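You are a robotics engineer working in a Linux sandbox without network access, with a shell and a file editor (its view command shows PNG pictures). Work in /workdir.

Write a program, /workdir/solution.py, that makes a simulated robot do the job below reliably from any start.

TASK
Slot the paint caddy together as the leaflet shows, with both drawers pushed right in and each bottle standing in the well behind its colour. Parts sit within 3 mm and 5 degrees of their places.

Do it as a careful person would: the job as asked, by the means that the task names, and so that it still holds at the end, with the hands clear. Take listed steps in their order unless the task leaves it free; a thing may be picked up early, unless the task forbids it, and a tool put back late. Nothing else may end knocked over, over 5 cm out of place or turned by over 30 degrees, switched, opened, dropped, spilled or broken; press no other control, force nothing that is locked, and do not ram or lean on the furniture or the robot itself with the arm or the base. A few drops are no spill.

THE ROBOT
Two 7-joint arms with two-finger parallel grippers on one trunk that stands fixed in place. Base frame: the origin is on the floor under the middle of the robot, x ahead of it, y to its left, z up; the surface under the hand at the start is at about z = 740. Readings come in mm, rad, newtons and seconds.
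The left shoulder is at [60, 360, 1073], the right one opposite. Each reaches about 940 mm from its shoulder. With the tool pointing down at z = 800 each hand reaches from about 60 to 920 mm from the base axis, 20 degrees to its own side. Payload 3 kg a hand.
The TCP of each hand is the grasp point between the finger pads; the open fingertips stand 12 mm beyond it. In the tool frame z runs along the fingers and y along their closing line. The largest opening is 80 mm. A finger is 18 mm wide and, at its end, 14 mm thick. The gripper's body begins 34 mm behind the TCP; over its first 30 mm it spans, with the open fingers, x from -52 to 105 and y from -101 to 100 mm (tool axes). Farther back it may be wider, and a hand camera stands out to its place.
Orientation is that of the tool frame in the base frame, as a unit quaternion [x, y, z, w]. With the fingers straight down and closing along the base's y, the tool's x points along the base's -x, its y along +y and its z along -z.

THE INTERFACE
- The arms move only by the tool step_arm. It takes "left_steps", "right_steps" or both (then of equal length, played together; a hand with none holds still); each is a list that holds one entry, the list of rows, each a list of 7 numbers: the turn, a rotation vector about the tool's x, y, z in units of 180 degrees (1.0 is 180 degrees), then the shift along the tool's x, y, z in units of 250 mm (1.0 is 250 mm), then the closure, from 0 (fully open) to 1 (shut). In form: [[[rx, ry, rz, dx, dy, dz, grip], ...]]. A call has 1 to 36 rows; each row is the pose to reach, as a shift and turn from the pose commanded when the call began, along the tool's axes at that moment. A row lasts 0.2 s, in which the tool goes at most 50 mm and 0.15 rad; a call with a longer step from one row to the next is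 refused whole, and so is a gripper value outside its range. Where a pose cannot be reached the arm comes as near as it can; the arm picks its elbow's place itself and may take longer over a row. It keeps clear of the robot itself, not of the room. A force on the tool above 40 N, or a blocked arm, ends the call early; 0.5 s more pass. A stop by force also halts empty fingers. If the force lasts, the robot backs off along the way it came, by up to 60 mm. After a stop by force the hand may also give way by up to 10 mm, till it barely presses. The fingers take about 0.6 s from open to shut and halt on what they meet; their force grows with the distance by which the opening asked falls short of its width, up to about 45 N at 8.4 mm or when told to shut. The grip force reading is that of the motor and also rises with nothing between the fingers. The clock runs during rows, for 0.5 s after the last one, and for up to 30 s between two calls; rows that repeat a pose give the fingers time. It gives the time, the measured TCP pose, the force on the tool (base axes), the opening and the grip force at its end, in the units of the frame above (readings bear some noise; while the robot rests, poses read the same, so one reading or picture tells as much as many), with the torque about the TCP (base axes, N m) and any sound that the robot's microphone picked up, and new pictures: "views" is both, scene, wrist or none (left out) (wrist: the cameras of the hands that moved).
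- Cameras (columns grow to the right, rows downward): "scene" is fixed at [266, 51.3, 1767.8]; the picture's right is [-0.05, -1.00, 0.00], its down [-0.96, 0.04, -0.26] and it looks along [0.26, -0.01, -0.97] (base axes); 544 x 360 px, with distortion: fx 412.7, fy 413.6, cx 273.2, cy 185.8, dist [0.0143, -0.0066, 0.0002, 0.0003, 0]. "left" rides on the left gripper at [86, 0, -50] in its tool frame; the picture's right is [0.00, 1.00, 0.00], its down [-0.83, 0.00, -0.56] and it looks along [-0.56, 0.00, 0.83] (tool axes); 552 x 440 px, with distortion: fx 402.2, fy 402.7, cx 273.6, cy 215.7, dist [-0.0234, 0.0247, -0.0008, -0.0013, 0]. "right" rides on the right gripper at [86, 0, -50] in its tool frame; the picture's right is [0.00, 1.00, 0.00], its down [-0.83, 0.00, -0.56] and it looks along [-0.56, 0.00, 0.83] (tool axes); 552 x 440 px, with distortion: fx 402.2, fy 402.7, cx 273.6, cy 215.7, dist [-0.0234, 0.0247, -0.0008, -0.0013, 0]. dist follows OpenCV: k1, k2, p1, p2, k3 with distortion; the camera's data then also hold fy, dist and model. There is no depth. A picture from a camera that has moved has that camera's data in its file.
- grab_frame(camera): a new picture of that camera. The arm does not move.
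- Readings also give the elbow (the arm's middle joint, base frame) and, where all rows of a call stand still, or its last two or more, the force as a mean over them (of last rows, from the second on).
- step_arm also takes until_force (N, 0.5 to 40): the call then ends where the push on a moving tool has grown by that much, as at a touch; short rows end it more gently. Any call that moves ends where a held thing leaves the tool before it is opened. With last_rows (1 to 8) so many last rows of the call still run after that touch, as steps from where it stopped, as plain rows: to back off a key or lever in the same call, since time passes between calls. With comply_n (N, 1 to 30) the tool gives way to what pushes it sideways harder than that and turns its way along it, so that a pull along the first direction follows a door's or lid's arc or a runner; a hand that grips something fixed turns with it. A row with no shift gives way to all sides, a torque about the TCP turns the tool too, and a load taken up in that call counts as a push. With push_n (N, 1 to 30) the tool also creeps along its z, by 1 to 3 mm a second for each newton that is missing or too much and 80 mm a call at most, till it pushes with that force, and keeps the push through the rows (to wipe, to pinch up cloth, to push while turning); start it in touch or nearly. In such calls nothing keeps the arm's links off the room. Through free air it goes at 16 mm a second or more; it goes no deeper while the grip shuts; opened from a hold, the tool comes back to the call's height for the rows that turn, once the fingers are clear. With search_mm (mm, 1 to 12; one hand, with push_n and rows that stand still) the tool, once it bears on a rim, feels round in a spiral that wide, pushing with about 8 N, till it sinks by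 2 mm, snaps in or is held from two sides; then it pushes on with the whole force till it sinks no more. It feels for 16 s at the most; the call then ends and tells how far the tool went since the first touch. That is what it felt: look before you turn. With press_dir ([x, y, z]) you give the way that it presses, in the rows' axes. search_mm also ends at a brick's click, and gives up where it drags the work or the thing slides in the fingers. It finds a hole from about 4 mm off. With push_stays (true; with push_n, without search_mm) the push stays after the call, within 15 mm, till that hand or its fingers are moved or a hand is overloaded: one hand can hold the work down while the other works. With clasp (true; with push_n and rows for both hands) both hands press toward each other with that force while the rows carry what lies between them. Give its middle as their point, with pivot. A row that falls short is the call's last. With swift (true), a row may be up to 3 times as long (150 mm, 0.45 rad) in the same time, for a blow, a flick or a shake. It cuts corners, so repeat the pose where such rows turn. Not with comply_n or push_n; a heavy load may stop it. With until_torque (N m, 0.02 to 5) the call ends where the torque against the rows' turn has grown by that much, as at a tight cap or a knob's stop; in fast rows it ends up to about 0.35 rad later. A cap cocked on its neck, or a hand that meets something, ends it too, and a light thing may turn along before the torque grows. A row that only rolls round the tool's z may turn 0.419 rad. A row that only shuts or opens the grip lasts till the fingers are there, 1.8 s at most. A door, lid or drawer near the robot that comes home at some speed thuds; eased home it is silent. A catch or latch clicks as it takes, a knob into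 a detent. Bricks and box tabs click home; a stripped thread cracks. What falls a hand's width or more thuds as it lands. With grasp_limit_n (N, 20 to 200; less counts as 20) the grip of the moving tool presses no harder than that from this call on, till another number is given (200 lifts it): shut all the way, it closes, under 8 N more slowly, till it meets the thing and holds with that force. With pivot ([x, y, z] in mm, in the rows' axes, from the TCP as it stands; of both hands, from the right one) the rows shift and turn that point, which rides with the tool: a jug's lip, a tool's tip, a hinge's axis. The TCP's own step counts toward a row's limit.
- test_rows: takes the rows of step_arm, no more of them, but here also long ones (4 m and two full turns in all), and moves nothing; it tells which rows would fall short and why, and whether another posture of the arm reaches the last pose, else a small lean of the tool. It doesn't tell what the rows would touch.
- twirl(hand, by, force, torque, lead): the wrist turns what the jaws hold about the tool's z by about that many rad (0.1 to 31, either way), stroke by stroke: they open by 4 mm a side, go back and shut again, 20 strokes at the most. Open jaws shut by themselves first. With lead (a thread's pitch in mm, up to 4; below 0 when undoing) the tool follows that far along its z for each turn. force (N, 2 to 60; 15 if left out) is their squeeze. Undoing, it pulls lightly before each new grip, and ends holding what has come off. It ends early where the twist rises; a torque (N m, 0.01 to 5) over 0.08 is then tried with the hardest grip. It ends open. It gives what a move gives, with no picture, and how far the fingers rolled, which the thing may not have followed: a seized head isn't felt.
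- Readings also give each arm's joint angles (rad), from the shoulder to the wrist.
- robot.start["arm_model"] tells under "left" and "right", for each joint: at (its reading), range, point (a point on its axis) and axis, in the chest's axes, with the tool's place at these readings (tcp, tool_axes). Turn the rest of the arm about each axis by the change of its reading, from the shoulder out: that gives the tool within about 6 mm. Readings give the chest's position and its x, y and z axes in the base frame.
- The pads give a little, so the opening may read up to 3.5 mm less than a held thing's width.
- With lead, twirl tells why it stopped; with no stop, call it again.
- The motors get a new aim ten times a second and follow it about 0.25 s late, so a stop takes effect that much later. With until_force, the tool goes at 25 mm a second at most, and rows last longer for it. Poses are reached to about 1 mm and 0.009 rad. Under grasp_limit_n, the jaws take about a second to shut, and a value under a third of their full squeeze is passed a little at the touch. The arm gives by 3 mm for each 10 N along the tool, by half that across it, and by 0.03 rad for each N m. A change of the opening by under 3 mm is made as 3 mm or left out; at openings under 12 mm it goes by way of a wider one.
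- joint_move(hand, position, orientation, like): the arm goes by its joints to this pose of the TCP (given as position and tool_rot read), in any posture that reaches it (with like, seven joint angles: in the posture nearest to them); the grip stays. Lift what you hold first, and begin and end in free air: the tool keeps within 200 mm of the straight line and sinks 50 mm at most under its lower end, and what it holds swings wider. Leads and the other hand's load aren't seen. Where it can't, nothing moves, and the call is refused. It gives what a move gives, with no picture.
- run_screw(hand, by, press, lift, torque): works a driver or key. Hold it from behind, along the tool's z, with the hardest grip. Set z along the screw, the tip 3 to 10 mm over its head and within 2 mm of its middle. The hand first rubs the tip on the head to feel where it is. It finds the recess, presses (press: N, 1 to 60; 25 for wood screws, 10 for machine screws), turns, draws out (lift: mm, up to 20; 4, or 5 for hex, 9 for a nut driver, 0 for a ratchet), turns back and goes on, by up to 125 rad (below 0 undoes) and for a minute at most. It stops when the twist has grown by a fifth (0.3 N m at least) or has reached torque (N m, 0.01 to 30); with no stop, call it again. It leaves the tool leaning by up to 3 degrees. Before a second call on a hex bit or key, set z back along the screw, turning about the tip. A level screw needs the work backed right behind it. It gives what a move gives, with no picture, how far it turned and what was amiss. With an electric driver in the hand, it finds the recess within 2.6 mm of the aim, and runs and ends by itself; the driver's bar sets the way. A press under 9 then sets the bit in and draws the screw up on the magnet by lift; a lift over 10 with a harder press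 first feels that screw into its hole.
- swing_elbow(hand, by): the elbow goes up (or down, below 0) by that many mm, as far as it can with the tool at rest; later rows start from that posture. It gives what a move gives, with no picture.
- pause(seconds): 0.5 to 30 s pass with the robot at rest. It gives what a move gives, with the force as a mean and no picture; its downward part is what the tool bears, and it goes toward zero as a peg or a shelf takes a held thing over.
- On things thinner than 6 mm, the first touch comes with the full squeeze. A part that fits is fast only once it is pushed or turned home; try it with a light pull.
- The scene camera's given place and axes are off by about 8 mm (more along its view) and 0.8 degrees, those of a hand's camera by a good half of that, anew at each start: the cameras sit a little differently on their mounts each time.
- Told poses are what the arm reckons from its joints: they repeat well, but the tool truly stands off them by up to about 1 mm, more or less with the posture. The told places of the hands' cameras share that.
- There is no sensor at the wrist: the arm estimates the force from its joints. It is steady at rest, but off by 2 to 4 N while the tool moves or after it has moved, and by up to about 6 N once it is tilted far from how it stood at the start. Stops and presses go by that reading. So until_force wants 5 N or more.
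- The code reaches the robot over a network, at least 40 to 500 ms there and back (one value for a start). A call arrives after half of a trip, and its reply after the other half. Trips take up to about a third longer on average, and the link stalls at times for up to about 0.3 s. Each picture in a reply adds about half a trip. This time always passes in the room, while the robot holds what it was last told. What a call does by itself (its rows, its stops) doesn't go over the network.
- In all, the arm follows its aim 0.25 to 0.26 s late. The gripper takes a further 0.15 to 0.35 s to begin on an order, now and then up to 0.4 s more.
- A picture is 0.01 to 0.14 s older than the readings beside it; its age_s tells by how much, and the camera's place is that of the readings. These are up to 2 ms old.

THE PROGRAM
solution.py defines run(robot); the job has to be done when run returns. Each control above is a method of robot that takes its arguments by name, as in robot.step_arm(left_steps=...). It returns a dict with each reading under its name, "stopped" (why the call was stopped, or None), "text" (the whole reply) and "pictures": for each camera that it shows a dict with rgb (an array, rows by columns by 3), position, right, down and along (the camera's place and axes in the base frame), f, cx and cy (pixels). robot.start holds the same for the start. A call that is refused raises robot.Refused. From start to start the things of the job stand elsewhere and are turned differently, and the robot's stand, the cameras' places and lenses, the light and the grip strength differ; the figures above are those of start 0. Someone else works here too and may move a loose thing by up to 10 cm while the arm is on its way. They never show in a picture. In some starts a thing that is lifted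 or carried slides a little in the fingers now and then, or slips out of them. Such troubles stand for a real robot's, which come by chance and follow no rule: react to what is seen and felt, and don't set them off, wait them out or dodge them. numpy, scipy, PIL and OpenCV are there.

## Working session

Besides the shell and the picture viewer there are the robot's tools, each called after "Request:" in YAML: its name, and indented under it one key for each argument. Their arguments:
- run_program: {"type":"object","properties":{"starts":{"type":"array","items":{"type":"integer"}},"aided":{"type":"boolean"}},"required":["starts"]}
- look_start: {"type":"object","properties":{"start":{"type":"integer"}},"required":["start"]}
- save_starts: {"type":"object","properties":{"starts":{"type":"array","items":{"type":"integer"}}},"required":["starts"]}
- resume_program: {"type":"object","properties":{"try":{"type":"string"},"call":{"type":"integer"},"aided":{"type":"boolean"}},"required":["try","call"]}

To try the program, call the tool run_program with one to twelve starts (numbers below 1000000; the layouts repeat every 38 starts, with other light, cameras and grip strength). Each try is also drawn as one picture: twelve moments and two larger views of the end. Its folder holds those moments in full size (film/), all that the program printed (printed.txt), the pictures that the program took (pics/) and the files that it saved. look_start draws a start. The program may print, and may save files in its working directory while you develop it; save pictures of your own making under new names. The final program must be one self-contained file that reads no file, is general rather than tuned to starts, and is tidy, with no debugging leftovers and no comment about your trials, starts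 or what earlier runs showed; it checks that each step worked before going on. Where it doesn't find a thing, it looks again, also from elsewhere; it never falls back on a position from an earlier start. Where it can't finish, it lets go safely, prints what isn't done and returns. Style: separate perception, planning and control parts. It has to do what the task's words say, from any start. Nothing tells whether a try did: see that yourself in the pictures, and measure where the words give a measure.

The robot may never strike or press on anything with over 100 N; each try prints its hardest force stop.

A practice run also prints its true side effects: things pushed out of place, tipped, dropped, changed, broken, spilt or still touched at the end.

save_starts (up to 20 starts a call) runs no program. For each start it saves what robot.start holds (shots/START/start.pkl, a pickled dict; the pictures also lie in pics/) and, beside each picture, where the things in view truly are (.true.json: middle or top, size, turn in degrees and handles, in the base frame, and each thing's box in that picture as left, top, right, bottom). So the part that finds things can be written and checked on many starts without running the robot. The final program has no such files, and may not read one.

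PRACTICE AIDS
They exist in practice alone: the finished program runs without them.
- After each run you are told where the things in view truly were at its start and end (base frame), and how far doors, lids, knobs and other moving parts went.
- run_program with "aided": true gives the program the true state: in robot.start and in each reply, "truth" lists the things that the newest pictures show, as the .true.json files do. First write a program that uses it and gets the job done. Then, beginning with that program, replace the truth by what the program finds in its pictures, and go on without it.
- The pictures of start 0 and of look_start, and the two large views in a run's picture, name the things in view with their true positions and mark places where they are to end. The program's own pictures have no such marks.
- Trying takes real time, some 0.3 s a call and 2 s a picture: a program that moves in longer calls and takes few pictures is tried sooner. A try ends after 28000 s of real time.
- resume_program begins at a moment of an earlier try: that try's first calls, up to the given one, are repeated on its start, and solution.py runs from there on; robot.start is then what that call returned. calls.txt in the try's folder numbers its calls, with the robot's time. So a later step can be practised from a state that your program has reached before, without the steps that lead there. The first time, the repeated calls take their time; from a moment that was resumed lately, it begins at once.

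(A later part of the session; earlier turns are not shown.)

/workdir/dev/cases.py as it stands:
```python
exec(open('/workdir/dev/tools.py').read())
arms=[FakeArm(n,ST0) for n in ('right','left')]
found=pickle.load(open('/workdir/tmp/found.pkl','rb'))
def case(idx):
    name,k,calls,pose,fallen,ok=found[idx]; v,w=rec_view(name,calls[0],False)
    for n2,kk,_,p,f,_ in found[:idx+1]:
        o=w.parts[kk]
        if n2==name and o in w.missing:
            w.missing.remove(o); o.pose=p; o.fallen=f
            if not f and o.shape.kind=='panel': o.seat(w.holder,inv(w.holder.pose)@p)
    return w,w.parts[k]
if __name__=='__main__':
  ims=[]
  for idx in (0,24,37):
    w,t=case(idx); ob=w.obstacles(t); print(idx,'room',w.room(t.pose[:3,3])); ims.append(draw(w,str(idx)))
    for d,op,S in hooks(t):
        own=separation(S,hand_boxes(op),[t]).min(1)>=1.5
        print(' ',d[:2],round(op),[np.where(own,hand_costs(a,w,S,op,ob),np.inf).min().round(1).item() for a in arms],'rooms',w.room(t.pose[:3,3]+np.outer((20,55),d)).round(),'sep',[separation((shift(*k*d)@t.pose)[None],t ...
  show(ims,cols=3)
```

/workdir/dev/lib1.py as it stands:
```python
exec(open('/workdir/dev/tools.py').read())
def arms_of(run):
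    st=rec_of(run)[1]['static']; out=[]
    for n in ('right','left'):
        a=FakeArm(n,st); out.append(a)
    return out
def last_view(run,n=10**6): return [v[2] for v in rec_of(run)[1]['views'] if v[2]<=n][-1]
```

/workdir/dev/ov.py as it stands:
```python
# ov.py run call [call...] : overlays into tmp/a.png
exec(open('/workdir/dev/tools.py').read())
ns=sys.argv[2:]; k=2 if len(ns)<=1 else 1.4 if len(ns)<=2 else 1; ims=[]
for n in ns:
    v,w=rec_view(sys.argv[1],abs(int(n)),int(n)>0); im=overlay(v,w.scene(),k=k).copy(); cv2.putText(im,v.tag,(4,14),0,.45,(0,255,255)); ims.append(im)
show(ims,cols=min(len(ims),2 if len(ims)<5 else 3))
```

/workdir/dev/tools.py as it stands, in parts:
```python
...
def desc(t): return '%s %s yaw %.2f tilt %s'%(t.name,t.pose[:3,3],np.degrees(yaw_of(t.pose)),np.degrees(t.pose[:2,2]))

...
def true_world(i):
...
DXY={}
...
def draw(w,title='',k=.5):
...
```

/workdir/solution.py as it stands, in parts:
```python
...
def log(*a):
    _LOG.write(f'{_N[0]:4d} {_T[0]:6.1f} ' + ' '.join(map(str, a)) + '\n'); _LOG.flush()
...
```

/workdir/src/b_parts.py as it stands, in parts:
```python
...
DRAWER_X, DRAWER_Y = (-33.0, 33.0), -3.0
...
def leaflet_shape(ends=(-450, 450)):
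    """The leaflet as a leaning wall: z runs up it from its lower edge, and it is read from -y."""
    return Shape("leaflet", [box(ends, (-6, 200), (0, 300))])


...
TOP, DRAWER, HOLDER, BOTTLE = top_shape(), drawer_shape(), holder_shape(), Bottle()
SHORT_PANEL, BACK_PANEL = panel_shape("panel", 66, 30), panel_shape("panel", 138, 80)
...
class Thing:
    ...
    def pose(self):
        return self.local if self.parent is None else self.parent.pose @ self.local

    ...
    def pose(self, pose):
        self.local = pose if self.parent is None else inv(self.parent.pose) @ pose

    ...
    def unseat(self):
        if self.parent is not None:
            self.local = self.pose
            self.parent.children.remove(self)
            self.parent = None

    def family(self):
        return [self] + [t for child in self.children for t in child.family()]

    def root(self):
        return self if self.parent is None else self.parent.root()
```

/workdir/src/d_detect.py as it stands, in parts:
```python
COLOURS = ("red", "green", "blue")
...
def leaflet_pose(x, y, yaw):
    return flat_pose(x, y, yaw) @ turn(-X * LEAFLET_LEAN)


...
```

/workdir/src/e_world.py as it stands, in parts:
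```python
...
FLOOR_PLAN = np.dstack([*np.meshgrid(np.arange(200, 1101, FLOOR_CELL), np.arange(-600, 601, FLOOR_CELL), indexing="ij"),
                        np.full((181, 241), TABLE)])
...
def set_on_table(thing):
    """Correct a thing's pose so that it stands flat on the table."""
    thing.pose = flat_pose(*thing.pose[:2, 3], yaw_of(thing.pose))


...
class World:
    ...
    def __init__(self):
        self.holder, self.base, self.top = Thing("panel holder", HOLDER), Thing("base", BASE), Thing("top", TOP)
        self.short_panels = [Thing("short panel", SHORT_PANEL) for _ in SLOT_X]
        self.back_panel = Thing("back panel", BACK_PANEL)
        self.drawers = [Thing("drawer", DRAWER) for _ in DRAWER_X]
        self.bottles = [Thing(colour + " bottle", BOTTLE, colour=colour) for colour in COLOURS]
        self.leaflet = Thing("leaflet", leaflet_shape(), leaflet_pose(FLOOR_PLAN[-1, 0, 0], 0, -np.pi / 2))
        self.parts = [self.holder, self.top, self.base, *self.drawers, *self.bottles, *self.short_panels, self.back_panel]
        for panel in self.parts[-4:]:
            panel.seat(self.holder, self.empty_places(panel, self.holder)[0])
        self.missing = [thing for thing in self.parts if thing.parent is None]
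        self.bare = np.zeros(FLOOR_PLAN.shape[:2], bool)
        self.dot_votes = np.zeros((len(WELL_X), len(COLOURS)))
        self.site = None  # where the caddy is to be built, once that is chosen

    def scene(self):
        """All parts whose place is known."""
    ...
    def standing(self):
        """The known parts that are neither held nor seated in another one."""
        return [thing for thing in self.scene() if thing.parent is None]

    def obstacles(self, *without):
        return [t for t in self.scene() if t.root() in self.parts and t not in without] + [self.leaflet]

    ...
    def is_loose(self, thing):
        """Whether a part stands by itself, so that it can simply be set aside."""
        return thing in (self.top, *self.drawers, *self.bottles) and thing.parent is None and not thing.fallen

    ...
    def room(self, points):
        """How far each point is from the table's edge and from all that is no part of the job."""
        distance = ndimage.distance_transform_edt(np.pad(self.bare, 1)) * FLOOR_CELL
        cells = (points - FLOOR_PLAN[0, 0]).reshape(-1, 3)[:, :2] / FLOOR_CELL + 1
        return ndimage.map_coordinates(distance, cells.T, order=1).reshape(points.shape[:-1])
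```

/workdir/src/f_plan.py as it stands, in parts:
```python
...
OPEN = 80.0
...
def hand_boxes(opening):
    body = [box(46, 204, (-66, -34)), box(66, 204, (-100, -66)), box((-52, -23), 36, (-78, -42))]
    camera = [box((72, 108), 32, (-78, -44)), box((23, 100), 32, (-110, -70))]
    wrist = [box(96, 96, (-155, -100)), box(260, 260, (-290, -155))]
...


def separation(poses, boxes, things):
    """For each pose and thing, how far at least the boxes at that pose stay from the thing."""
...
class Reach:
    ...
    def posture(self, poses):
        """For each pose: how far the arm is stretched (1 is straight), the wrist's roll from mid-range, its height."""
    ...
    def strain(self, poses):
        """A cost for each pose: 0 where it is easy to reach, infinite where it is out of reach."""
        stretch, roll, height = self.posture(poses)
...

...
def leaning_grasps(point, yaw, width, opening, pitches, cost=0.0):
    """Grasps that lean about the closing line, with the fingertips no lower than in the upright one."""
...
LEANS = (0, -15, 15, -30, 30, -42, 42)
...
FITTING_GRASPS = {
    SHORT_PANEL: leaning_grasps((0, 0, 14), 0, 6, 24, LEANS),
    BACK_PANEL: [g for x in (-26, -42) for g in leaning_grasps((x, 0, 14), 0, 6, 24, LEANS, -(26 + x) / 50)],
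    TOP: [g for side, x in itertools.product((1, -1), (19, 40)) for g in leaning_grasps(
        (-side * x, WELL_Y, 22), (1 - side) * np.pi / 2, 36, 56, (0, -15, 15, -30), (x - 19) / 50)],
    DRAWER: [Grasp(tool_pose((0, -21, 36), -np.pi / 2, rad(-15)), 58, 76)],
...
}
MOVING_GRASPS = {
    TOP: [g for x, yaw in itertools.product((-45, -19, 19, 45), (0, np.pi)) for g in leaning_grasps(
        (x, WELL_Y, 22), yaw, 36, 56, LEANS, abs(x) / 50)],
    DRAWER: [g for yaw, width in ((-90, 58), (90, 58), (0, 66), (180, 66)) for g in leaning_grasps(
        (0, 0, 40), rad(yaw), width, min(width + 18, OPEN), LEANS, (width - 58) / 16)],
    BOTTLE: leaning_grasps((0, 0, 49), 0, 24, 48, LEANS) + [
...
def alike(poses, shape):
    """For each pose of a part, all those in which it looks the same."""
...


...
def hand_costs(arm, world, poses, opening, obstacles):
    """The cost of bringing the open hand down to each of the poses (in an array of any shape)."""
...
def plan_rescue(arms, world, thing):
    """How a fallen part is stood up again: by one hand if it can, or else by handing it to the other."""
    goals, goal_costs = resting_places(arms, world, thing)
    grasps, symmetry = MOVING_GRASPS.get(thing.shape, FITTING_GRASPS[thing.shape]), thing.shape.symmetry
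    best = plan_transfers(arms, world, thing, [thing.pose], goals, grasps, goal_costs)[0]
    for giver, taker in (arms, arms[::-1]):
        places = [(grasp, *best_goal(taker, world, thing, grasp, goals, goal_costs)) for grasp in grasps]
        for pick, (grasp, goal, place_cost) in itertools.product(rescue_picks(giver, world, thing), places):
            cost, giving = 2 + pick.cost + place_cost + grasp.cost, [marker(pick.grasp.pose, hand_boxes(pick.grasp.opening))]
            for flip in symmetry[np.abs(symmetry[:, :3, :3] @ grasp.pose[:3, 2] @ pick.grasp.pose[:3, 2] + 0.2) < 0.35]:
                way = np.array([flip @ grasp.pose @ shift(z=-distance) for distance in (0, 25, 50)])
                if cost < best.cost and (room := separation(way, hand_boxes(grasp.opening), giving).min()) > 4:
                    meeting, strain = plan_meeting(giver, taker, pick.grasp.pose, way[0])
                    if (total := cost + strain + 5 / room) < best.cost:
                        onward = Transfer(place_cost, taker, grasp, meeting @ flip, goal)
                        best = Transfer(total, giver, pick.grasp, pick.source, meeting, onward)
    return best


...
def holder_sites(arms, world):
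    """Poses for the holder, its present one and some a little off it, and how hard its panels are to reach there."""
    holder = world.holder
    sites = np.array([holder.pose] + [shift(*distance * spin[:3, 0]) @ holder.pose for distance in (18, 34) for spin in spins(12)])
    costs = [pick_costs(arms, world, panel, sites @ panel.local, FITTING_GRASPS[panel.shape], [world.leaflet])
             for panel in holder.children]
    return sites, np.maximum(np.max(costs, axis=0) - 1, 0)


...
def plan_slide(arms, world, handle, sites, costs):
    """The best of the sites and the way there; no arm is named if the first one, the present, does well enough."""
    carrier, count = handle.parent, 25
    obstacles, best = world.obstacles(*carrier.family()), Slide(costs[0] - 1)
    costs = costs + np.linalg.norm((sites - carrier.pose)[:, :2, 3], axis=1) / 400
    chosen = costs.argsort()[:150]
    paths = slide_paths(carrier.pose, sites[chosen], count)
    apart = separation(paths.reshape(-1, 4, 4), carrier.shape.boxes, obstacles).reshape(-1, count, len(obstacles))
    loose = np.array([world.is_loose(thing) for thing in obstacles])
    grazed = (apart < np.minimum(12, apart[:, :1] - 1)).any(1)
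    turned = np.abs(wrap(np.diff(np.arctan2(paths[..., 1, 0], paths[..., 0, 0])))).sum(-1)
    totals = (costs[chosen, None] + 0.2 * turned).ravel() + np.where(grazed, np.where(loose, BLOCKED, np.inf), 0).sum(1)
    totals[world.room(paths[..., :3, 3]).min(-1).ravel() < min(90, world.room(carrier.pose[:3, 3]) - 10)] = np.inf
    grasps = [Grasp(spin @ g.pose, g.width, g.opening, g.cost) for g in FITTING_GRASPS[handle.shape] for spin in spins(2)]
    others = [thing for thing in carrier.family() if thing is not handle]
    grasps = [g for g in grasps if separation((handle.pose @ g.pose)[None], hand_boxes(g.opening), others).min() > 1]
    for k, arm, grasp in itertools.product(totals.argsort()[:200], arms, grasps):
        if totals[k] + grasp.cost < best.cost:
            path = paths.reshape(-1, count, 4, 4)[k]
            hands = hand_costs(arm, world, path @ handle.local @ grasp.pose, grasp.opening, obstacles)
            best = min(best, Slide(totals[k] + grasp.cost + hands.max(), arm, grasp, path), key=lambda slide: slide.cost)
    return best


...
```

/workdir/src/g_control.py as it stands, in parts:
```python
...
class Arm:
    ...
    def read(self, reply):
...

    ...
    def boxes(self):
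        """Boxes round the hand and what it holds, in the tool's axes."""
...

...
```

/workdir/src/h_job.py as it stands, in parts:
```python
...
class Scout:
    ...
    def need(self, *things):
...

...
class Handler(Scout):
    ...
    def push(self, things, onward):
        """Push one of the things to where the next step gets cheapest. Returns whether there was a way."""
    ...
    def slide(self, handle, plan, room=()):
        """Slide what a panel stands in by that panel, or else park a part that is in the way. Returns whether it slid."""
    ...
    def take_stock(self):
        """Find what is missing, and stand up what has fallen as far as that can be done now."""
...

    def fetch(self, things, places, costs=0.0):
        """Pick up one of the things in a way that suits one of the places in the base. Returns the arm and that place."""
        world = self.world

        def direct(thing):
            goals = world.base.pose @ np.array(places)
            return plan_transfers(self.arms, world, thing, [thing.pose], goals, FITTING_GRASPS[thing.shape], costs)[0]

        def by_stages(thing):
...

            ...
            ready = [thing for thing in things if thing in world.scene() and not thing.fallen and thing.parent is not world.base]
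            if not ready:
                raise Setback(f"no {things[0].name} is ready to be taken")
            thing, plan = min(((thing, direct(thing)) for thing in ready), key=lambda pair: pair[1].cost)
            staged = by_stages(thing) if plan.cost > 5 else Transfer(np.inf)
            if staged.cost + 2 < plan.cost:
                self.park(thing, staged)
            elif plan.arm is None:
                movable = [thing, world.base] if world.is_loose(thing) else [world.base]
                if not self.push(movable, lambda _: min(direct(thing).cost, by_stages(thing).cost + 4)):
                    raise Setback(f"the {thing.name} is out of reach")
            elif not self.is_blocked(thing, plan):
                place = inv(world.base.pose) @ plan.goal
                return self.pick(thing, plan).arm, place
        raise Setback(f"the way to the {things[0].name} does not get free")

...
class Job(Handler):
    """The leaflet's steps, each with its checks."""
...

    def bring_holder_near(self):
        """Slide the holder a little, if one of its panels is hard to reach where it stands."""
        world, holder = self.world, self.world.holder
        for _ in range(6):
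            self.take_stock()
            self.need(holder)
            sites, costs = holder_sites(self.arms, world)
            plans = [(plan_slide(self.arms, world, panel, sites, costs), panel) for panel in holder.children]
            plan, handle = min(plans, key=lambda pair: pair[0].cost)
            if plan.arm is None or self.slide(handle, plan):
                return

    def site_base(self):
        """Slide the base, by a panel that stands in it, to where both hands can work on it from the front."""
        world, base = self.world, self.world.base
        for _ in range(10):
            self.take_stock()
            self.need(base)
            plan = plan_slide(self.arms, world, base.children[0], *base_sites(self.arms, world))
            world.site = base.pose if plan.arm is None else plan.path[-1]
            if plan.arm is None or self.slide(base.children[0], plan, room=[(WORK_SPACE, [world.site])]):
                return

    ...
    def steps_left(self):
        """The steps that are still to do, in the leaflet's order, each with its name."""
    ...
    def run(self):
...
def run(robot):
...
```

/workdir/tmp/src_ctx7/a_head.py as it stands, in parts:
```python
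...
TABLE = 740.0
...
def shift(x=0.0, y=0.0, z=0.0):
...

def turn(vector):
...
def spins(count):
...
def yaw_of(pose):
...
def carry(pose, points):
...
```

View /workdir/tmp/a.png

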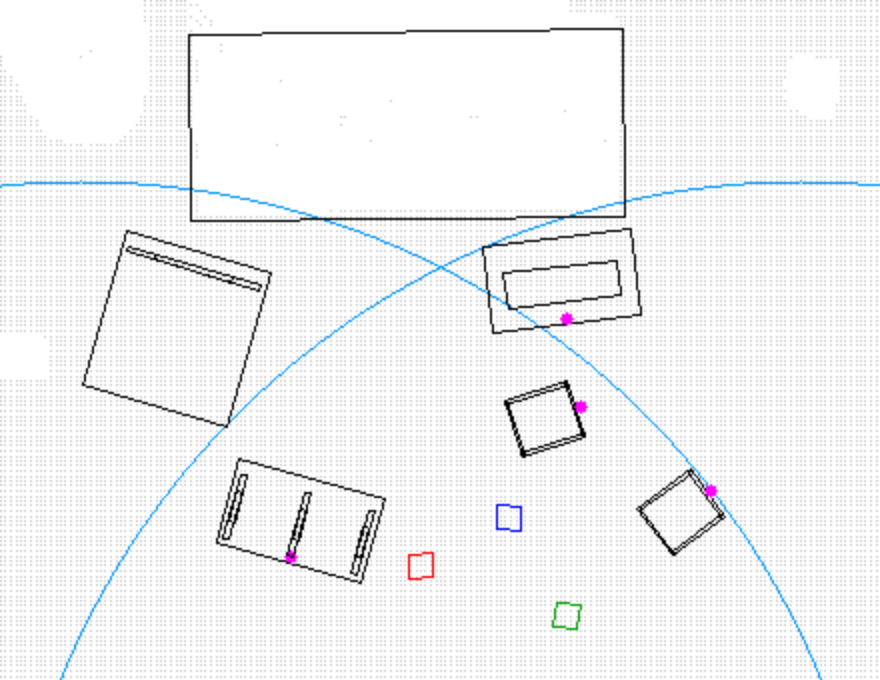

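```bash
cd /workdir; cp -r src tmp/src_ctx8; python - <<'E'
p='src/f_plan.py'; s=open(p).read()
s=s.replace('''    BACK_PANEL: [g for x in (-26, -42) for g in leaning_grasps((x, 0, 14), 0, 6, 24, LEANS, -(26 + x) / 50)],
    TOP: [g for side, x''','''    BACK_PANEL: leaning_grasps((-26, 0, 14), 0, 6, 24, LEANS[:5]) + leaning_grasps((-42, 0, 14), 0, 6, 24, LEANS[:4], 0.3),
    TOP: [g for side, x''')
s=s.replace('''MOVING_GRASPS = {
''','''MOVING_GRASPS = {
    SHORT_PANEL: FITTING_GRASPS[SHORT_PANEL],
    BACK_PANEL: [g for x in (-26, -42) for g in leaning_grasps((x, 0, 14), 0, 6, 24, LEANS, -(26 + x) / 50)],
''')
s=s.replace("MOVING_GRASPS.get(thing.shape, FITTING_GRASPS[thing.shape]), thing","MOVING_GRASPS[thing.shape], thing")
s=s.replace("for g in FITTING_GRASPS[handle.shape] for spin","for g in MOVING_GRASPS[handle.shape] for spin")
s=s.replace('''    sites = np.array([holder.pose] + [shift(*distance * spin[:3, 0]) @ holder.pose for distance in (18, 34) for spin in spins(12)])
''','''    offsets = [distance * spin[:3, 0] - world.holder_shift for distance in (18, 34) for spin in spins(12)]
    sites = np.array([shift(*offset) @ holder.pose for offset in (0 * X, *offsets)])
''')
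s=s.replace('its present one and some a little off it, and how','its present one and some a little off its own place, and how')
open(p,'w').write(s)
p='src/e_world.py'; s=open(p).read()
s=s.replace('''        self.site = None  # where the caddy is to be built, once that is chosen
''','''        self.site = None  # where the caddy is to be built, once that is chosen
        self.holder_shift = np.zeros(3)  # how far the hands have slid the holder
''')
open(p,'w').write(s)
p='src/h_job.py'; s=open(p).read()
old=s[s.index('    def bring_holder_near(self):'):s.index('    def site_base(self):')]
s=s.replace(old,'')
new='''    def bring_holder_near(self):
        """Slide the holder a little, if one of its panels is hard to reach where it stands. Returns whether it slid."""
        world, holder = self.world, self.world.holder
        for _ in range(6):
            self.take_stock()
            self.need(holder)
            sites, costs = holder_sites(self.arms, world)
            plans = [(plan_slide(self.arms, world, panel, sites, costs), panel) for panel in holder.children]
            (plan, handle), before = min(plans, key=lambda pair: pair[0].cost), holder.pose
            if plan.arm is None:
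                break
            if self.slide(handle, plan):
                world.holder_shift += (holder.pose - before)[:3, 3]
                return True
        return False

'''
s=s.replace('    def fetch(self, things, places',new+'    def fetch(self, things, places')
s=s.replace('''                movable = [thing, world.base] if world.is_loose(thing) else [world.base]
                if not self.push(movable, lambda _: min(direct(thing).cost, by_stages(thing).cost + 4)):
''','''                movable = [thing, world.base] if world.is_loose(thing) else [world.base]
                slid = thing.parent is world.holder and self.bring_holder_near()
                if not slid and not self.push(movable, lambda _: min(direct(thing).cost, by_stages(thing).cost + 4)):
''')
open(p,'w').write(s)
E
cat src/b_parts.py | sed -n 1,200p | grep -n "class Thing" -A70 | head -120; cat src/a_head.py | grep -n "^def \|^[A-Z]" 
```

```text
3:The file has five parts: geometry and part models, perception, planning, control and the job.
4:Lengths are in mm, angles in rad, and poses are 4 x 4 matrices in the robot's base frame.
20:TABLE = 740.0
21:X, Y, Z = np.eye(3)
26:def unit(v):
31:def wrap(angle):
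35:def make_pose(position=(0, 0, 0), axes=None):
43:def shift(x=0.0, y=0.0, z=0.0):
47:def turn(vector):
51:def spins(count):
55:def twist(pose):
60:def nudge(six):
65:def flat_pose(x, y, yaw, z=TABLE):
69:def yaw_of(pose):
73:def carry(pose, points):
77:def gap(a, b):
82:def change(a, b):
87:def box(x, y, z):
92:def corners(boxes):
97:def rays_blocked(starts, end, boxes):
```

```bash
cd /workdir; grep -n "class Thing" -A75 src/*.py | cut -d- -f3- | head -110; cat dev/e13.py | head -50; cat dev/st.py
```

```text
src/b_parts.py:203:class Thing:
    """One part in the room. A part that is seated in another one moves with it."""

    def __init__(self, name, shape, pose=np.eye(4), colour=None):
        self.name, self.shape, self.colour = name, shape, colour
        self.parent, self.children = None, []
        self.local, self.fallen = pose, False

    @property
    def pose(self):
        return self.local if self.parent is None else self.parent.pose @ self.local

    @pose.setter
    def pose(self, pose):
        self.local = pose if self.parent is None else inv(self.parent.pose) @ pose

    @property
    def upright(self):
        return self.pose[2, 2] > 0.97

    def seat(self, parent, local):
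        self.unseat()
        self.parent, self.local, self.fallen = parent, local, False
        parent.children.append(self)

    def unseat(self):
        if self.parent is not None:
            self.local = self.pose
            self.parent.children.remove(self)
            self.parent = None

    def family(self):
        return [self] + [t for child in self.children for t in child.family()]

    def root(self):
        return self if self.parent is None else self.parent.root()


exec(open('/workdir/dev/cases.py').read().split("if __name__")[0])
for idx in map(int,sys.argv[1:]):
    w,t=case(idx); t0=time.time(); out=[]
    for n in range(5):
        P=plan_rescue(arms,w,t)
        if P.arm: out.append('RESCUE %.1f'%P.cost); break
        D=plan_drag(arms,w,t,partial(rescue_cost,arms,w,t))
        if D.arm is None: out.append('NONE'); break
        out.append(f'{D.arm.name[0]} {D.way[:2].round()} op{D.opening:.0f} c{D.cost:.1f}'); t.pose=shift(*D.way)@t.pose
    print(idx,t.name,*out,'%.0fs'%(time.time()-t0),sep=' | ',flush=True)
# short status of runs: setbacks, posture, retries, confirm failures, held changes
import sys,glob,re,os
import numpy as np
for path in sorted(glob.glob(f'/workdir/runs/{sys.argv[1]}*'),key=lambda p:(p.split('_')[0],int(p.split('start')[-1]))):
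    L=open(path+'/log.txt').read().splitlines(); J=np.array([eval(l.split(' J ')[1]) for l in L if ' J [' in l])
    n=lambda p:sum(bool(re.search(p,l)) for l in L)
    print(os.path.basename(path),'J1 %.1f J3 %.1f'%(abs(J[:,0]).max(),abs(J[:,2]).max()),'swing',n('swing_elbow'),'jm',n('joint_move'),'picks',n('PICK'),'hover',n('LOOK.*hover'),'lineup',n('LOOK.*line_up'),'feel',n('slot_in>feel'),'dr',n('enter_drawer>feel'),'conf F/N',n('CONFIRM.* False'),n('CONFIRM.* None'),'reach',n('TEXT.*row [0-9]+:'),'front',[round(float(l.split()[-1]),1) if 'None' not in l else None for l in L if 'FRONT' in l][-2:])
    for l in L:
        m=re.search(r'HELD (.*) d=\[(.*)\] r=\[(.*)\] sup',l)
        big=m and (np.abs(np.array(m[2].split(),float)).max()>2.5 or np.abs(np.array(m[3].split(),float)).max()>3)
        if 'SETBACK' in l or 'INJECT' in l or 'Error' in l or 'SPACE' in l: print('   ',re.sub(' +',' ',l)[:170])
        elif big: print('   ',l[:11],re.sub(' +',' ',l[l.index('HELD'):])[:150])
```

```bash
cd /workdir; cat > dev/dry.py <<'E'
# dry.py first last [nudges] : the job's planning with an ideal robot and perfect sight
exec(open('/workdir/dev/lib1.py').read())
import io,contextlib
STATIC={}
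def static(i):
    if i not in STATIC: STATIC[i]={k:v for k,v in pickle.load(open(f'/workdir/shots/{i}/start.pkl','rb')).items() if k!='pictures'}
    return dict(STATIC[i])
class DryArm(Arm):
    def follow(s,poses,**o):
        if not poses: return True
        P=np.array(poses); job=s.job; job.rows+=len(P)+3
        bad=np.isinf(s.reach.strain(P))
        if bad[-1]: job.note('unreachable',s.name,P[-1][:3,3].round(),chain())
        if not o:
            obs=job.world.obstacles(); d=separation(P,s.boxes() if s.held else hand_boxes(s.opening),obs); name=chain()
            if 'go' in name.split('>') and d.min()<-1: job.note('travel hit %.0f'%d.min(),obs[d.min(0).argmin()].name,name)
        s.hand.pose=s.aim=poses[-1]; return True
    def set_opening(s,o):
        s.asked_opening=o=float(np.clip(o,0,OPEN)); s.readings[s.name+'_grip_width']=s.grasp.width if s.held and o==0 else o
    def close_on(s,g): s.asked_opening=0; s.readings[s.name+'_grip_width']=g.width; return True
    def raise_elbow(s): pass
    def unwind(s): pass
    wound=0
    def look(s): return None
def chain():
    f=sys._getframe(2); out=[]
    while f and f.f_code.co_name!='run':
        n=f.f_code.co_name
        if not n.startswith('<') and n not in('follow','attempt'): out.append(n)
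        f=f.f_back
    return '>'.join(out[::-1][-5:])
class DryWorld(World):
    def lose(s,t):
        t.unseat()
        if not t.fallen: set_on_table(t)
    def observe(s,v): return s.standing()
    def track_held(s,*a): pass
    def is_seated(s,*a): return True
    def well_colours(s): return s.order
drawer_front=lambda *a:DRAWER_Y-33
class Dry(Job):
    def __init__(s,seed,nudges):
        i=seed%38; s.rng=rng=np.random.default_rng(seed); st=static(i)
        s.arms=[DryArm(None,n,st) for n in('right','left')]
        for a in s.arms: a.job=s
        s.world,s.ok=true_world(i); w=s.world; w.__class__=DryWorld; w.order=list(COLOURS)
        e=w.leaflet.pose; w.leaflet.pose=leaflet_pose(e[0,3]+rng.normal()*2,e[1,3],yaw_of(e)+rng.normal()*.01); w.leaflet.shape=leaflet_shape((-218+rng.normal()*5,218+rng.normal()*5))
        w.bare|=(FLOOR_PLAN[...,0]>400)&(FLOOR_PLAN[...,0]<1000)&(np.abs(FLOOR_PLAN[...,1]-e[1,3])>225)&(np.abs(FLOOR_PLAN[...,1]-e[1,3]+110)<400)&(FLOOR_PLAN[...,1]<0)
        for t in w.standing(): t.pose=shift(*rng.normal(size=2))@t.pose@turn(Z*rng.normal()*.01)
        s.sought=set(w.missing); s.pushes=Counter(); s.hard_to_place=None; s.once_done={'survey of the table'}; s.notes=[]; s.rows=0; s.acts=Counter()
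        s.nudge_at=set(rng.integers(0,11,nudges).tolist()); s.grips=0
    def note(s,*a): s.notes.append(' '.join(map(str,a)))
    def find_missing(s): pass
    def travel(s,arm,pose):
        Job.travel(s,arm,pose); w=s.world; caller=sys._getframe(1)
        if caller.f_code.co_name=='grip':
            s.grips+=1
            if s.grips-1 in s.nudge_at:
                t=caller.f_locals['thing'].root()
                if s.rng.random()<.3 or t is w.holder and s.rng.random()<.5: t=s.rng.choice([x for x in w.standing() if x is not w.base or not x.children])
                for _ in range(50):
                    a=s.rng.uniform(0,6.3); p=shift(*s.rng.uniform(40,100)*np.array([np.cos(a),np.sin(a)]))@t.pose
                    if separation(p[None],t.shape.boxes,w.obstacles(*t.family())).min()>8 and w.room(carry(p,t.shape.corners)).min()>10 and not(t is w.base and t.children):
                        t.pose=p; s.note('nudged',t.name,p[:2,3].round()); break
    def attempt(s,name,step):
        try: step()
        except Setback as e:
            if 'been moved' not in str(e): s.note('SETBACK',name,e)
            return False
        return True
for nm in('park','slide','push_home'):
    def mk(nm,f):
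        def g(s,*a,**k): s.acts[nm]+=1; return f(s,*a,**k)
        return g
    setattr(Dry,nm,mk(nm,getattr(Job,nm)))
if __name__=='__main__':
    a,b=int(sys.argv[1]),int(sys.argv[2]); n=int(sys.argv[3]) if len(sys.argv)>3 else 0
    for seed in range(a,b+1):
        t0=time.time(); j=Dry(seed,n); miss=[t.name for t in j.world.missing]; buf=io.StringIO()
        with contextlib.redirect_stdout(buf): j.run()
        left=[x for x,_ in j.steps_left()]; bad=left and left[0] not in miss
        print(seed,'L%d'%(seed%38),'FAIL '+left[0] if bad else 'ok',miss or '','park',j.acts['park'],'push',sum(j.pushes.values()),'hs',j.world.holder_shift[:2].round(),'%.0fs'%(time.time()-t0),*[f'{k} x{c}' if c>1 else k for k,c in Counter(j.notes).items()][:6],sep=' | ',flush=True)
        if bad: cv2.imwrite(f'/workdir/tmp/dry_{seed}.png',draw(j.world,str(seed)))
E
export OMP_NUM_THREADS=1 OPENBLAS_NUM_THREADS=1; (timeout 550 python dev/dry.py 0 18 > tmp/dry_a.txt 2>&1 &  timeout 550 python dev/dry.py 19 37 > tmp/dry_b.txt 2>&1; wait); cat tmp/dry_a.txt tmp/dry_b.txt | cut -c1-260
```

```text
0 | L0 | ok |  | park | 0 | push | 0 | hs | [0. 0.] | 2s
1 | L1 | ok |  | park | 1 | push | 0 | hs | [0. 0.] | 2s
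2 | L2 | ok |  | park | 1 | push | 0 | hs | [0. 0.] | 2s
3 | L3 | ok |  | park | 1 | push | 0 | hs | [0. 0.] | 2s
4 | L4 | ok |  | park | 1 | push | 0 | hs | [0. 0.] | 2s
5 | L5 | ok |  | park | 1 | push | 0 | hs | [0. 0.] | 2s
6 | L6 | ok |  | park | 2 | push | 1 | hs | [0. 0.] | 19s
7 | L7 | ok |  | park | 1 | push | 0 | hs | [0. 0.] | 2s
8 | L8 | ok |  | park | 2 | push | 0 | hs | [0. 0.] | 3s
9 | L9 | ok |  | park | 0 | push | 0 | hs | [0. 0.] | 3s | unreachable right [440. 260. 794.] fit_drawer>enter_drawer>move
10 | L10 | ok |  | park | 0 | push | 0 | hs | [0. 0.] | 2s
11 | L11 | ok |  | park | 1 | push | 0 | hs | [0. 0.] | 2s
12 | L12 | ok |  | park | 1 | push | 0 | hs | [0. 0.] | 2s
13 | L13 | ok |  | park | 2 | push | 0 | hs | [0. 0.] | 3s
14 | L14 | ok |  | park | 1 | push | 0 | hs | [0. 0.] | 2s
15 | L15 | ok |  | park | 3 | push | 0 | hs | [0. 0.] | 3s
16 | L16 | ok |  | park | 3 | push | 0 | hs | [0. 0.] | 3s
17 | L17 | ok |  | park | 2 | push | 0 | hs | [0. 0.] | 2s
18 | L18 | ok |  | park | 1 | push | 0 | hs | [0. 0.] | 2s
19 | L19 | ok |  | park | 1 | push | 0 | hs | [0. 0.] | 2s
20 | L20 | ok |  | park | 2 | push | 0 | hs | [0. 0.] | 4s
21 | L21 | ok |  | park | 0 | push | 0 | hs | [0. 0.] | 2s
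22 | L22 | ok |  | park | 2 | push | 0 | hs | [0. 0.] | 3s
23 | L23 | ok |  | park | 2 | push | 0 | hs | [0. 0.] | 3s
24 | L24 | ok |  | park | 1 | push | 0 | hs | [0. 0.] | 2s
25 | L25 | ok |  | park | 0 | push | 0 | hs | [0. 0.] | 2s
26 | L26 | ok |  | park | 1 | push | 0 | hs | [0. 0.] | 3s
27 | L27 | ok |  | park | 1 | push | 0 | hs | [0. 0.] | 2s
28 | L28 | ok |  | park | 1 | push | 0 | hs | [-34.   0.] | 4s | unreachable right [771. -33. 935.] fit_part>fetch>pick>lift>move
29 | L29 | ok |  | park | 1 | push | 0 | hs | [0. 0.] | 2s
30 | L30 | ok |  | park | 3 | push | 0 | hs | [0. 0.] | 3s
31 | L31 | ok |  | park | 1 | push | 0 | hs | [0. 0.] | 2s
32 | L32 | FAIL blue bottle |  | park | 2 | push | 0 | hs | [0. 0.] | 31s | SETBACK blue bottle the blue bottle is out of reach x8
33 | L33 | ok |  | park | 2 | push | 0 | hs | [0. 0.] | 2s
34 | L34 | ok |  | park | 0 | push | 0 | hs | [0. 0.] | 2s
35 | L35 | ok |  | park | 3 | push | 1 | hs | [0. 0.] | 8s
36 | L36 | ok |  | park | 0 | push | 0 | hs | [0. 0.] | 2s
37 | L37 | ok |  | park | 3 | push | 0 | hs | [0. 0.] | 3s
```

```bash
cd /workdir; cat > dev/e32.py <<'E'
exec(open('/workdir/dev/dry.py').read().split("if __name__")[0])
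j=Dry(32,0); w=j.world; t=w.bottles[2]; print(desc(t),w.leaflet.pose[:2,3],np.degrees(yaw_of(w.leaflet.pose))); arm=j.arms[0]; obs=w.obstacles(t)
for g in MOVING_GRASPS[BOTTLE]:
    P=alike([t.pose],BOTTLE)[0]@g.pose; c=hand_costs(arm,w,P,g.opening,obs); st,ro,h=arm.reach.posture(P); st2=arm.reach.posture(shift(z=80)@P)[0]
    ok=np.maximum(st,st2)<1.0
    print(np.degrees(np.arccos(-g.pose[2,2])).round(),np.degrees(np.arctan2(P[ok,1,2],P[ok,0,2])).round(),'st',st[ok].round(3),'h',(h[ok]-TABLE).round(),'c',c[ok],'sep',separation(P[ok],hand_boxes(g.opening),obs).min(1,initial=99).round() if ok.any() else '')
cv2.imwrite('tmp/a.png',cv2.resize(draw(w),None,fx=1.5,fy=1.5))
E
python dev/e32.py
```

```text
blue bottle [ 935.65 -318.34  740.  ] yaw 152.70 tilt [0. 0.] [866.42 -90.  ] -93.00722820839944
0.0 [] st [] h [] c [] sep 
15.0 [] st [] h [] c [] sep 
15.0 [] st [] h [] c [] sep 
30.0 [-12.   3.  18.] st [0.99 0.99 0.99] h [192. 188. 192.] c [inf inf inf] sep [-58. -45. -42.]
30.0 [-12.   3.  18.] st [0.99 0.99 0.99] h [192. 188. 192.] c [inf inf inf] sep [-58. -45. -42.]
42.0 [-27. -12.   3.  18.  33.] st [0.98 0.97 0.97 0.97 0.98] h [178. 160. 148. 160. 178.] c [inf inf inf inf inf] sep [-73. -51. -43. -41. -40.]
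42.0 [-27. -12.   3.  18.  33.] st [0.98 0.97 0.97 0.97 0.98] h [178. 160. 148. 160. 178.] c [inf inf inf inf inf] sep [-73. -51. -43. -41. -37.]
52.0 [-27. -12.   3.  18.  33.  48. -42.] st [0.98 0.97 0.97 0.97 0.98 1.   1.  ] h [162. 132. 107. 132. 162. 171. 171.] c [inf inf inf inf inf inf inf] sep [-70. -49. -40. -36. -34. -32. -92.]
60.0 [-27. -12.   3.  18.  33.  48. -42.] st [0.98 0.97 0.98 0.97 0.98 0.99 0.99] h [156. 106.  76. 105. 156. 160. 160.] c [inf inf inf inf inf inf inf] sep [-67. -47. -39. -36. -34. -31. -90.]
52.0 [-22.  -7.   8.  23.  38. -37.] st [0.97 0.97 0.97 0.97 0.98 0.99] h [155. 117. 108. 145. 167. 170.] c [inf inf inf inf inf inf] sep [-62. -45. -38. -35. -33. -85.]
60.0 [-22.  -7.   8.  23.  38. -37.] st [0.97 0.97 0.97 0.97 0.98 0.99] h [150.  89.  78. 137. 159. 160.] c [inf inf inf inf inf inf] sep [-59. -43. -38. -35. -33. -82.]
52.0 [-17.  -2.  13.  28.  43. -32.] st [0.97 0.97 0.97 0.97 0.99 0.98] h [146. 108. 117. 155. 170. 167.] c [inf inf inf inf inf inf] sep [-54. -41. -37. -35. -32. -77.]
60.0 [-17.  -2.  13.  28.  43. -32.] st [0.97 0.97 0.97 0.97 0.99 0.98] h [138.  78.  88. 150. 160. 159.] c [inf inf inf inf inf inf] sep [-51. -40. -37. -35. -32. -74.]
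```

View /workdir/tmp/a.png

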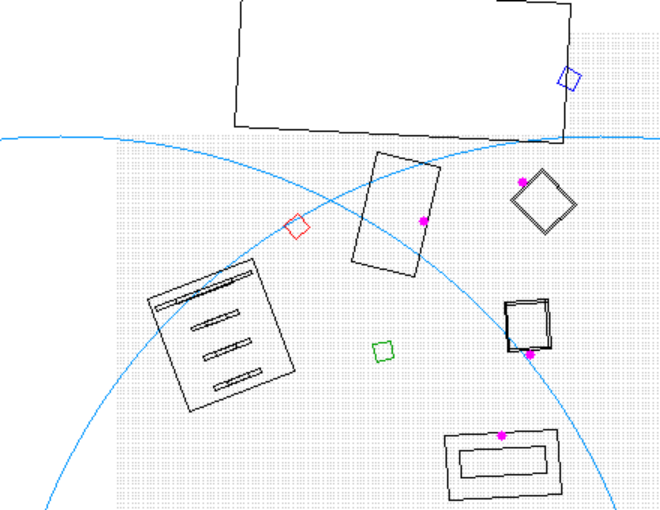

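```bash
cd /workdir; cat > dev/mkworlds.py <<'E'
exec(open('/workdir/dev/lib1.py').read())
out={}
for run in sorted(glob.glob('runs/*_start*')):
    if not os.path.exists(run+'/rec.pkl') or 'LEAF' not in open(run+'/log.txt').read(): continue
    rec=pickle.load(open(run+'/rec.pkl','rb')); st=rec['states'][min(rec['states'])]
    ends=np.array(st['leaf'][1],float); 
    if '+ 8, beside' not in open(run+'/solution.py').read(): ends+=(8,-8)
    out[int(run.split('start')[1])%38]=(st['leaf'][0],ends,st['bare'],run)
pickle.dump(out,open('tmp/worlds.pkl','wb'))
for i in sorted(out): print(i,out[i][3][5:8],out[i][0][:2,3].round(),out[i][1],(out[i][0][1,3]-out[i][1]).round(),DXY[i],end=' || ')
E
python dev/mkworlds.py; python - <<'E'
p='/workdir/dev/dry.py'; s=open(p).read()
a=s.index("        e=w.leaflet.pose;"); b=s.index("        for t in w.standing(): t.pose=shift")
s=s[:a]+"""        if i in WORLDS:
            e,ends,bare,_=WORLDS[i]; w.leaflet.pose=shift(rng.normal()*2)@e; w.leaflet.shape=leaflet_shape(tuple(ends+rng.normal(size=2)*3))
            w.bare=np.unpackbits(bare)[:w.bare.size].reshape(w.bare.shape).astype(bool)
"""+s[b:]
s=s.replace("STATIC={}","STATIC={}; WORLDS=pickle.load(open('/workdir/tmp/worlds.pkl','rb'))")
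open(p,'w').write(s)
E
python dev/e32.py | cut -c1-200
```

```text
Traceback (most recent call last):
  File "/workdir/dev/mkworlds.py", line 5, in <module>
    rec=pickle.load(open(run+'/rec.pkl','rb')); st=rec['states'][min(rec['states'])]
                                                                 ~~~^^^^^^^^^^^^^^^
ValueError: min() iterable argument is empty
Traceback (most recent call last):
  File "/workdir/dev/e32.py", line 1, in <module>
    exec(open('/workdir/dev/dry.py').read().split("if __name__")[0])
    ~~~~^^^^^^^^^^^^^^^^^^^^^^^^^^^^^^^^^^^^^^^^^^^^^^^^^^^^^^^^^^^^
  File "<string>", line 4, in <module>
FileNotFoundError: [Errno 2] No such file or directory: '/workdir/tmp/worlds.pkl'
```

```bash
cd /workdir; sed -i "s/; st=rec\['states'\]\[min(rec\['states'\])\]/\n    if not rec['states']: continue\n    st=rec['states'][min(rec['states'])]/" dev/mkworlds.py; python dev/mkworlds.py; python dev/e32.py | cut -c1-200
```

```text
0 032 [799.  21.] [-212.  217.] [ 233. -196.] (0.0, 0.0) || 1 032 [936. -48.] [-232.  197.] [ 184. -245.] (100.0, -50.0) || 2 032 [933.  18.] [-217.  212.] [ 235. -194.] (100.0, 0.0) || 3 032 [885.  12.] [-212.  222.] [ 224. -210.] (50, 0) || 4 032 [837.  72.] [-212.  212.] [ 284. -140.] (0.0, 50.0) || 5 032 [ 838. -120.] [-222.  207.] [ 102. -327.] (0.0, -150.0) || 6 032 [ 981. -102.] [-212.  217.] [ 110. -319.] (150.0, -100.0) || 7 034 [814. -66.] [-217.  212.] [ 151. -278.] (0.0, -50.0) || 8 034 [ 834. -132.] [-217.  217.] [  85. -349.] (0.0, -150.0) || 9 034 [879.  39.] [-212.  217.] [ 251. -178.] (50.0, 50.0) || 10 034 [ 877. -153.] [-222.  212.] [  69. -365.] (50.0, -150.0) || 11 034 [ 910. -156.] [-222.  217.] [  66. -373.] (100.0, -100.0) || 12 034 [834. -33.] [-217.  212.] [ 184. -245.] (0.0, -50.0) || 13 034 [828.  33.]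 [-217.  217.] [ 250. -184.] (0.0, 0.0) || 14 034 [840. -90.] [-227.  207.] [ 137. -297.] (0.0, -100.0) || 15 021 [938.  81.] [-217.  217.] [ 298. -136.] (100.0, 50.0) || 16 022 [831. -33.] [-217.  212.] [ 184. -245.] (0.0, -50.0) || 17 022 [ 805. -108.] [-217.  212.] [ 109. -320.] (0.0, -50.0) || 18 026 [882. -30.] [-217.  212.] [ 187. -242.] (50.0, -50.0) || 19 022 [840. -30.] [-217.  217.] [ 187. -247.] (0.0, -50.0) || 20 026 [868. -66.] [-212.  217.] [ 146. -283.] (50.0, -50.0) || 21 022 [885. -24.] [-217.  212.] [ 193. -236.] (50.0, -50.0) || 22 026 [891. -75.] [-212.  222.] [ 137. -297.] (50.0, -100.0) || 23 022 [891. -81.] [-217.  217.] [ 136. -298.] (50.0, -100.0) || 24 026 [866. -57.] [-212.  217.] [ 155. -274.] (50.0, -100.0) || 25 027 [892. -60.] [-247.  187.] [ 187. -247.] (50.0, -50.0) || 26 027 [826.  45.] [-222.  207.] [ 267. -162.] (0.0, 50.0) || 27 027 [843.  48.] [-237.  192.] [ 285. -144.] (0.0, 50.0) || 28 028 [888. -87.] [-217.  212.] [ 130. -299.] (50.0, -50.0) || 29 028 [830.  51.] [-217.  217.] [ 268. -166.] (0.0, 50.0) || 30 029 [837. -84.] [-222.  212.] [ 138. -296.] (0.0, -100.0) || 31 029 [882. -51.] [-217.  212.] [ 166. -263.] (50.0, -50.0) || 32 032 [869. -60.] [-212.  217.] [ 152. -277.] (50.0, -100.0) || 33 029 [ 917. -108.] [-217.  212.] [ 109. -320.] (100.0, -100.0) || 34 029 [840. -30.] [-217.  217.] [ 187. -247.] (0.0, -50.0) || 35 029 [975. -33.] [-217.  212.] [ 184. -245.] (150, -50) || 36 029 [876.  24.] [-212.  217.] [ 236. -193.] (50.0, 0.0) || 37 029 [ 826. -162.] [-207.  222.] [  45. -384.] (0.0, -150.0) || blue bottle [ 935.46 -319.35  740.  ] yaw 152.38 tilt [0. 0.] [870.62 -60.  ] -94.01070456591577
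0.0 [] st [] h [] c [] sep 
15.0 [] st [] h [] c [] sep 
15.0 [] st [] h [] c [] sep 
30.0 [-13.   2.  17.] st [0.99 0.99 0.99] h [192. 188. 191.] c [inf inf inf] sep [-58. -40. -29.]
30.0 [-13.   2.  17.] st [0.99 0.99 0.99] h [192. 188. 191.] c [inf inf inf] sep [-58. -40. -29.]
42.0 [-28. -13.   2.  17.  32.] st [0.98 0.97 0.97 0.97 0.98] h [178. 161. 148. 160. 178.] c [inf inf inf inf inf] sep [-74. -50. -33. -22.  -9.]
42.0 [-28. -13.   2.  17.  32.] st [0.98 0.97 0.97 0.97 0.98] h [178. 161. 148. 160. 178.] c [inf inf inf inf inf] sep [-74. -50. -33. -22.  -9.]
52.0 [-28. -13.   2.  17.  32.  47. -43.] st [0.98 0.97 0.97 0.97 0.98 1.   1.  ] h [163. 133. 108. 131. 162. 171. 171.] c [ inf  inf  inf  inf  inf 2.64  inf] sep [-70. -46. -28. -17.  -4.   2. -84.]
60.0 [-28. -13.   2.  17.  32.  47. -43.] st [0.98 0.97 0.98 0.97 0.97 0.99 0.99] h [156. 110.  76. 104. 156. 160. 160.] c [ inf  inf  inf  inf  inf 2.21  inf] sep [-67. -43. -25. -13.   0.   4. -85.]
52.0 [-23.  -8.   7.  22.  37. -38.] st [0.97 0.97 0.97 0.97 0.98 0.99] h [156. 118. 108. 145. 167. 170.] c [inf inf inf inf inf inf] sep [-62. -38. -25. -13.   1. -84.]
60.0 [-23.  -8.   7.  22.  37. -38.] st [0.97 0.97 0.97 0.97 0.98 0.99] h [150.  89.  78. 137. 159. 160.] c [inf inf inf inf inf inf] sep [-59. -34. -21.  -9.   1. -83.]
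52.0 [-18.  -3.  12.  27.  42. -33.] st [0.97 0.97 0.97 0.97 0.99 0.98] h [146. 108. 116. 155. 170. 167.] c [ inf  inf  inf  inf 2.26  inf] sep [-54. -31. -21.  -9.   2. -78.]
60.0 [-18.  -3.  12.  27.  42. -33.] st [0.97 0.97 0.97 0.97 0.98 0.98] h [139.  78.  88. 150. 160. 159.] c [inf inf inf inf 1.9 inf] sep [-51. -28. -17.  -5.   2. -75.]
```

```bash
cd /workdir; grep -n "def leaflet_shape" -B6 -A22 src/b_parts.py; grep -n "def detect_leaflet" -A32 src/d_detect.py; grep -n "BOTTLE" src/b_parts.py | head; grep -n "class Bottle" -A22 src/b_parts.py
```

```text
174-    shape.add_prism(rectangle(150, 160), 0, BASE_HEIGHT)
175-    for y, length in zip(HOLDER_Y, (30.5, 30.5, 30.5, 80.5)):
176-        shape.add_rim(rectangle(length, 6.5, 0, y)[::-1], BASE_HEIGHT, 8)
177-    return shape
178-
179-
180:def leaflet_shape(ends=(-450, 450)):
181-    """The leaflet as a leaning wall: z runs up it from its lower edge, and it is read from -y."""
182-    return Shape("leaflet", [box(ends, (-6, 200), (0, 300))])
183-
184-
185-LEAFLET_LEAN = rad(25)
186-BASE = slotted_board("base", [box(150, 86, (0, BASE_HEIGHT))], BASE_HEIGHT, SLOT_X)
187-TOP, DRAWER, HOLDER, BOTTLE = top_shape(), drawer_shape(), holder_shape(), Bottle()
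188-SHORT_PANEL, BACK_PANEL = panel_shape("panel", 66, 30), panel_shape("panel", 138, 80)
189-CADDY = Shape("caddy", [box(150, 86, (0, TOP_LEVEL + PLATE)), box(114, (WELL_Y - 18, WELL_Y + 18), (TOP_LEVEL, 146))])
190-
191-# The places for each kind of part, in the frame of what carries it.
192-PLACES = {
193-    BASE: {SHORT_PANEL: [shift(x, SLOT_Y, PANEL_LEVEL) @ turn(Z * np.pi / 2) for x in SLOT_X],
194-           BACK_PANEL: [shift(0, BACK_SLOT_Y, PANEL_LEVEL)],
195-           TOP: [shift(z=TOP_LEVEL)],
196-           DRAWER: [shift(x, DRAWER_Y, BASE_HEIGHT) for x in DRAWER_X],
197-           BOTTLE: [shift(x, WELL_Y, TOP_LEVEL + PLATE) for x in WELL_X]},
198-    HOLDER: {SHORT_PANEL: [shift(0, y, PANEL_LEVEL) for y in HOLDER_Y[:3]],
199-             BACK_PANEL: [shift(0, HOLDER_Y[3], PANEL_LEVEL)]},
200-}
201-
202-
280:def detect_leaflet(views, leaflet):
281-    """Find the lower edge of the leaflet: the long straight border where the mat gives way to white card."""
282-    xs, ys = np.arange(600, 1150, 3.0), np.arange(-420, 421, 3.0)
283-    ground = np.dstack([*np.meshgrid(xs, ys, indexing="ij"), np.full((len(xs), len(ys)), TABLE)])
284-    border = np.zeros(ground.shape[:2], np.float32)
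285-    for view in views:
286-        before, behind = view.project(ground - 4 * X), view.project(ground + 4 * X)
287-        edge = view.sample(view.mask("mat"), before) * view.sample(view.mask("white"), behind)
288-        border = np.maximum(border, edge * view.in_frame(behind))
289-    best = (0.0, None)
290-    for slope in np.linspace(-0.2, 0.2, 41):
291-        sheared = np.array([np.roll(border[:, k], -round(slope * y / 3)) for k, y in enumerate(ys)]).T
292-        scores = ndimage.uniform_filter(sheared, (2, 140), mode="constant")
293-        row, column = np.unravel_index(scores.argmax(), scores.shape)
294-        if scores[row, column] > best[0]:
295-            best = (scores[row, column], leaflet_pose(xs[row] + slope * ys[column], ys[column], -np.pi / 2 - slope))
296-    if best[0] > 0.35:
297-        leaflet.pose = best[1]
298-    return best[0] > 0.35
299-
300-
187:TOP, DRAWER, HOLDER, BOTTLE = top_shape(), drawer_shape(), holder_shape(), Bottle()
197:           BOTTLE: [shift(x, WELL_Y, TOP_LEVEL + PLATE) for x in WELL_X]},
83:class Bottle(Shape):
84-    """A turned part, whose edges depend on where it is seen from."""
85-
86-    PROFILE = np.array([(12, 3), (12, 46), (8, 54), (8.8, 54), (8.8, 64), (5, 67), (3.5, 78)], float)
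87-
88-    def __init__(self):
89-        super().__init__("bottle", [box(24, 24, (0, 50)), box(18, 18, (50, 65)), box(9, 9, (65, 78))])
90-        self.hiding = self.boxes * (0.7, 0.7, 1)
91-        self.landmarks = np.outer((0, 78), Z)
92-        self.symmetry = spins(24)
93-
94-    def edges(self, eye, up):
95-        toward = unit([eye[0], eye[1], 0])
96-        across = np.cross(Z, toward)
97-        away = np.hypot(eye[0], eye[1])
98-        points, tangents = [], []
99-        for k in (0, 3, 5):
100-            (r0, z0), (r1, z1) = self.PROFILE[k:k + 2]
101-            slope = (r1 - r0) / (z1 - z0)
102-            cosine = (r0 + slope * (eye[2] - z0)) / max(away, 1e-3)
103-            if abs(cosine) < 0.8:
104-                for side, z in itertools.product((-1, 1), np.arange(z0 + 1.5, z1 - 1, 2.0)):
105-                    spoke = cosine * toward + side * np.sqrt(1 - cosine ** 2) * across
```

```bash
cd /workdir; ls runs | grep start32; python dev/ov.py 033_start32 243 246 2>&1 | tail -3
```

```text
029_start32
031_start32
032_start32
033_start32
```

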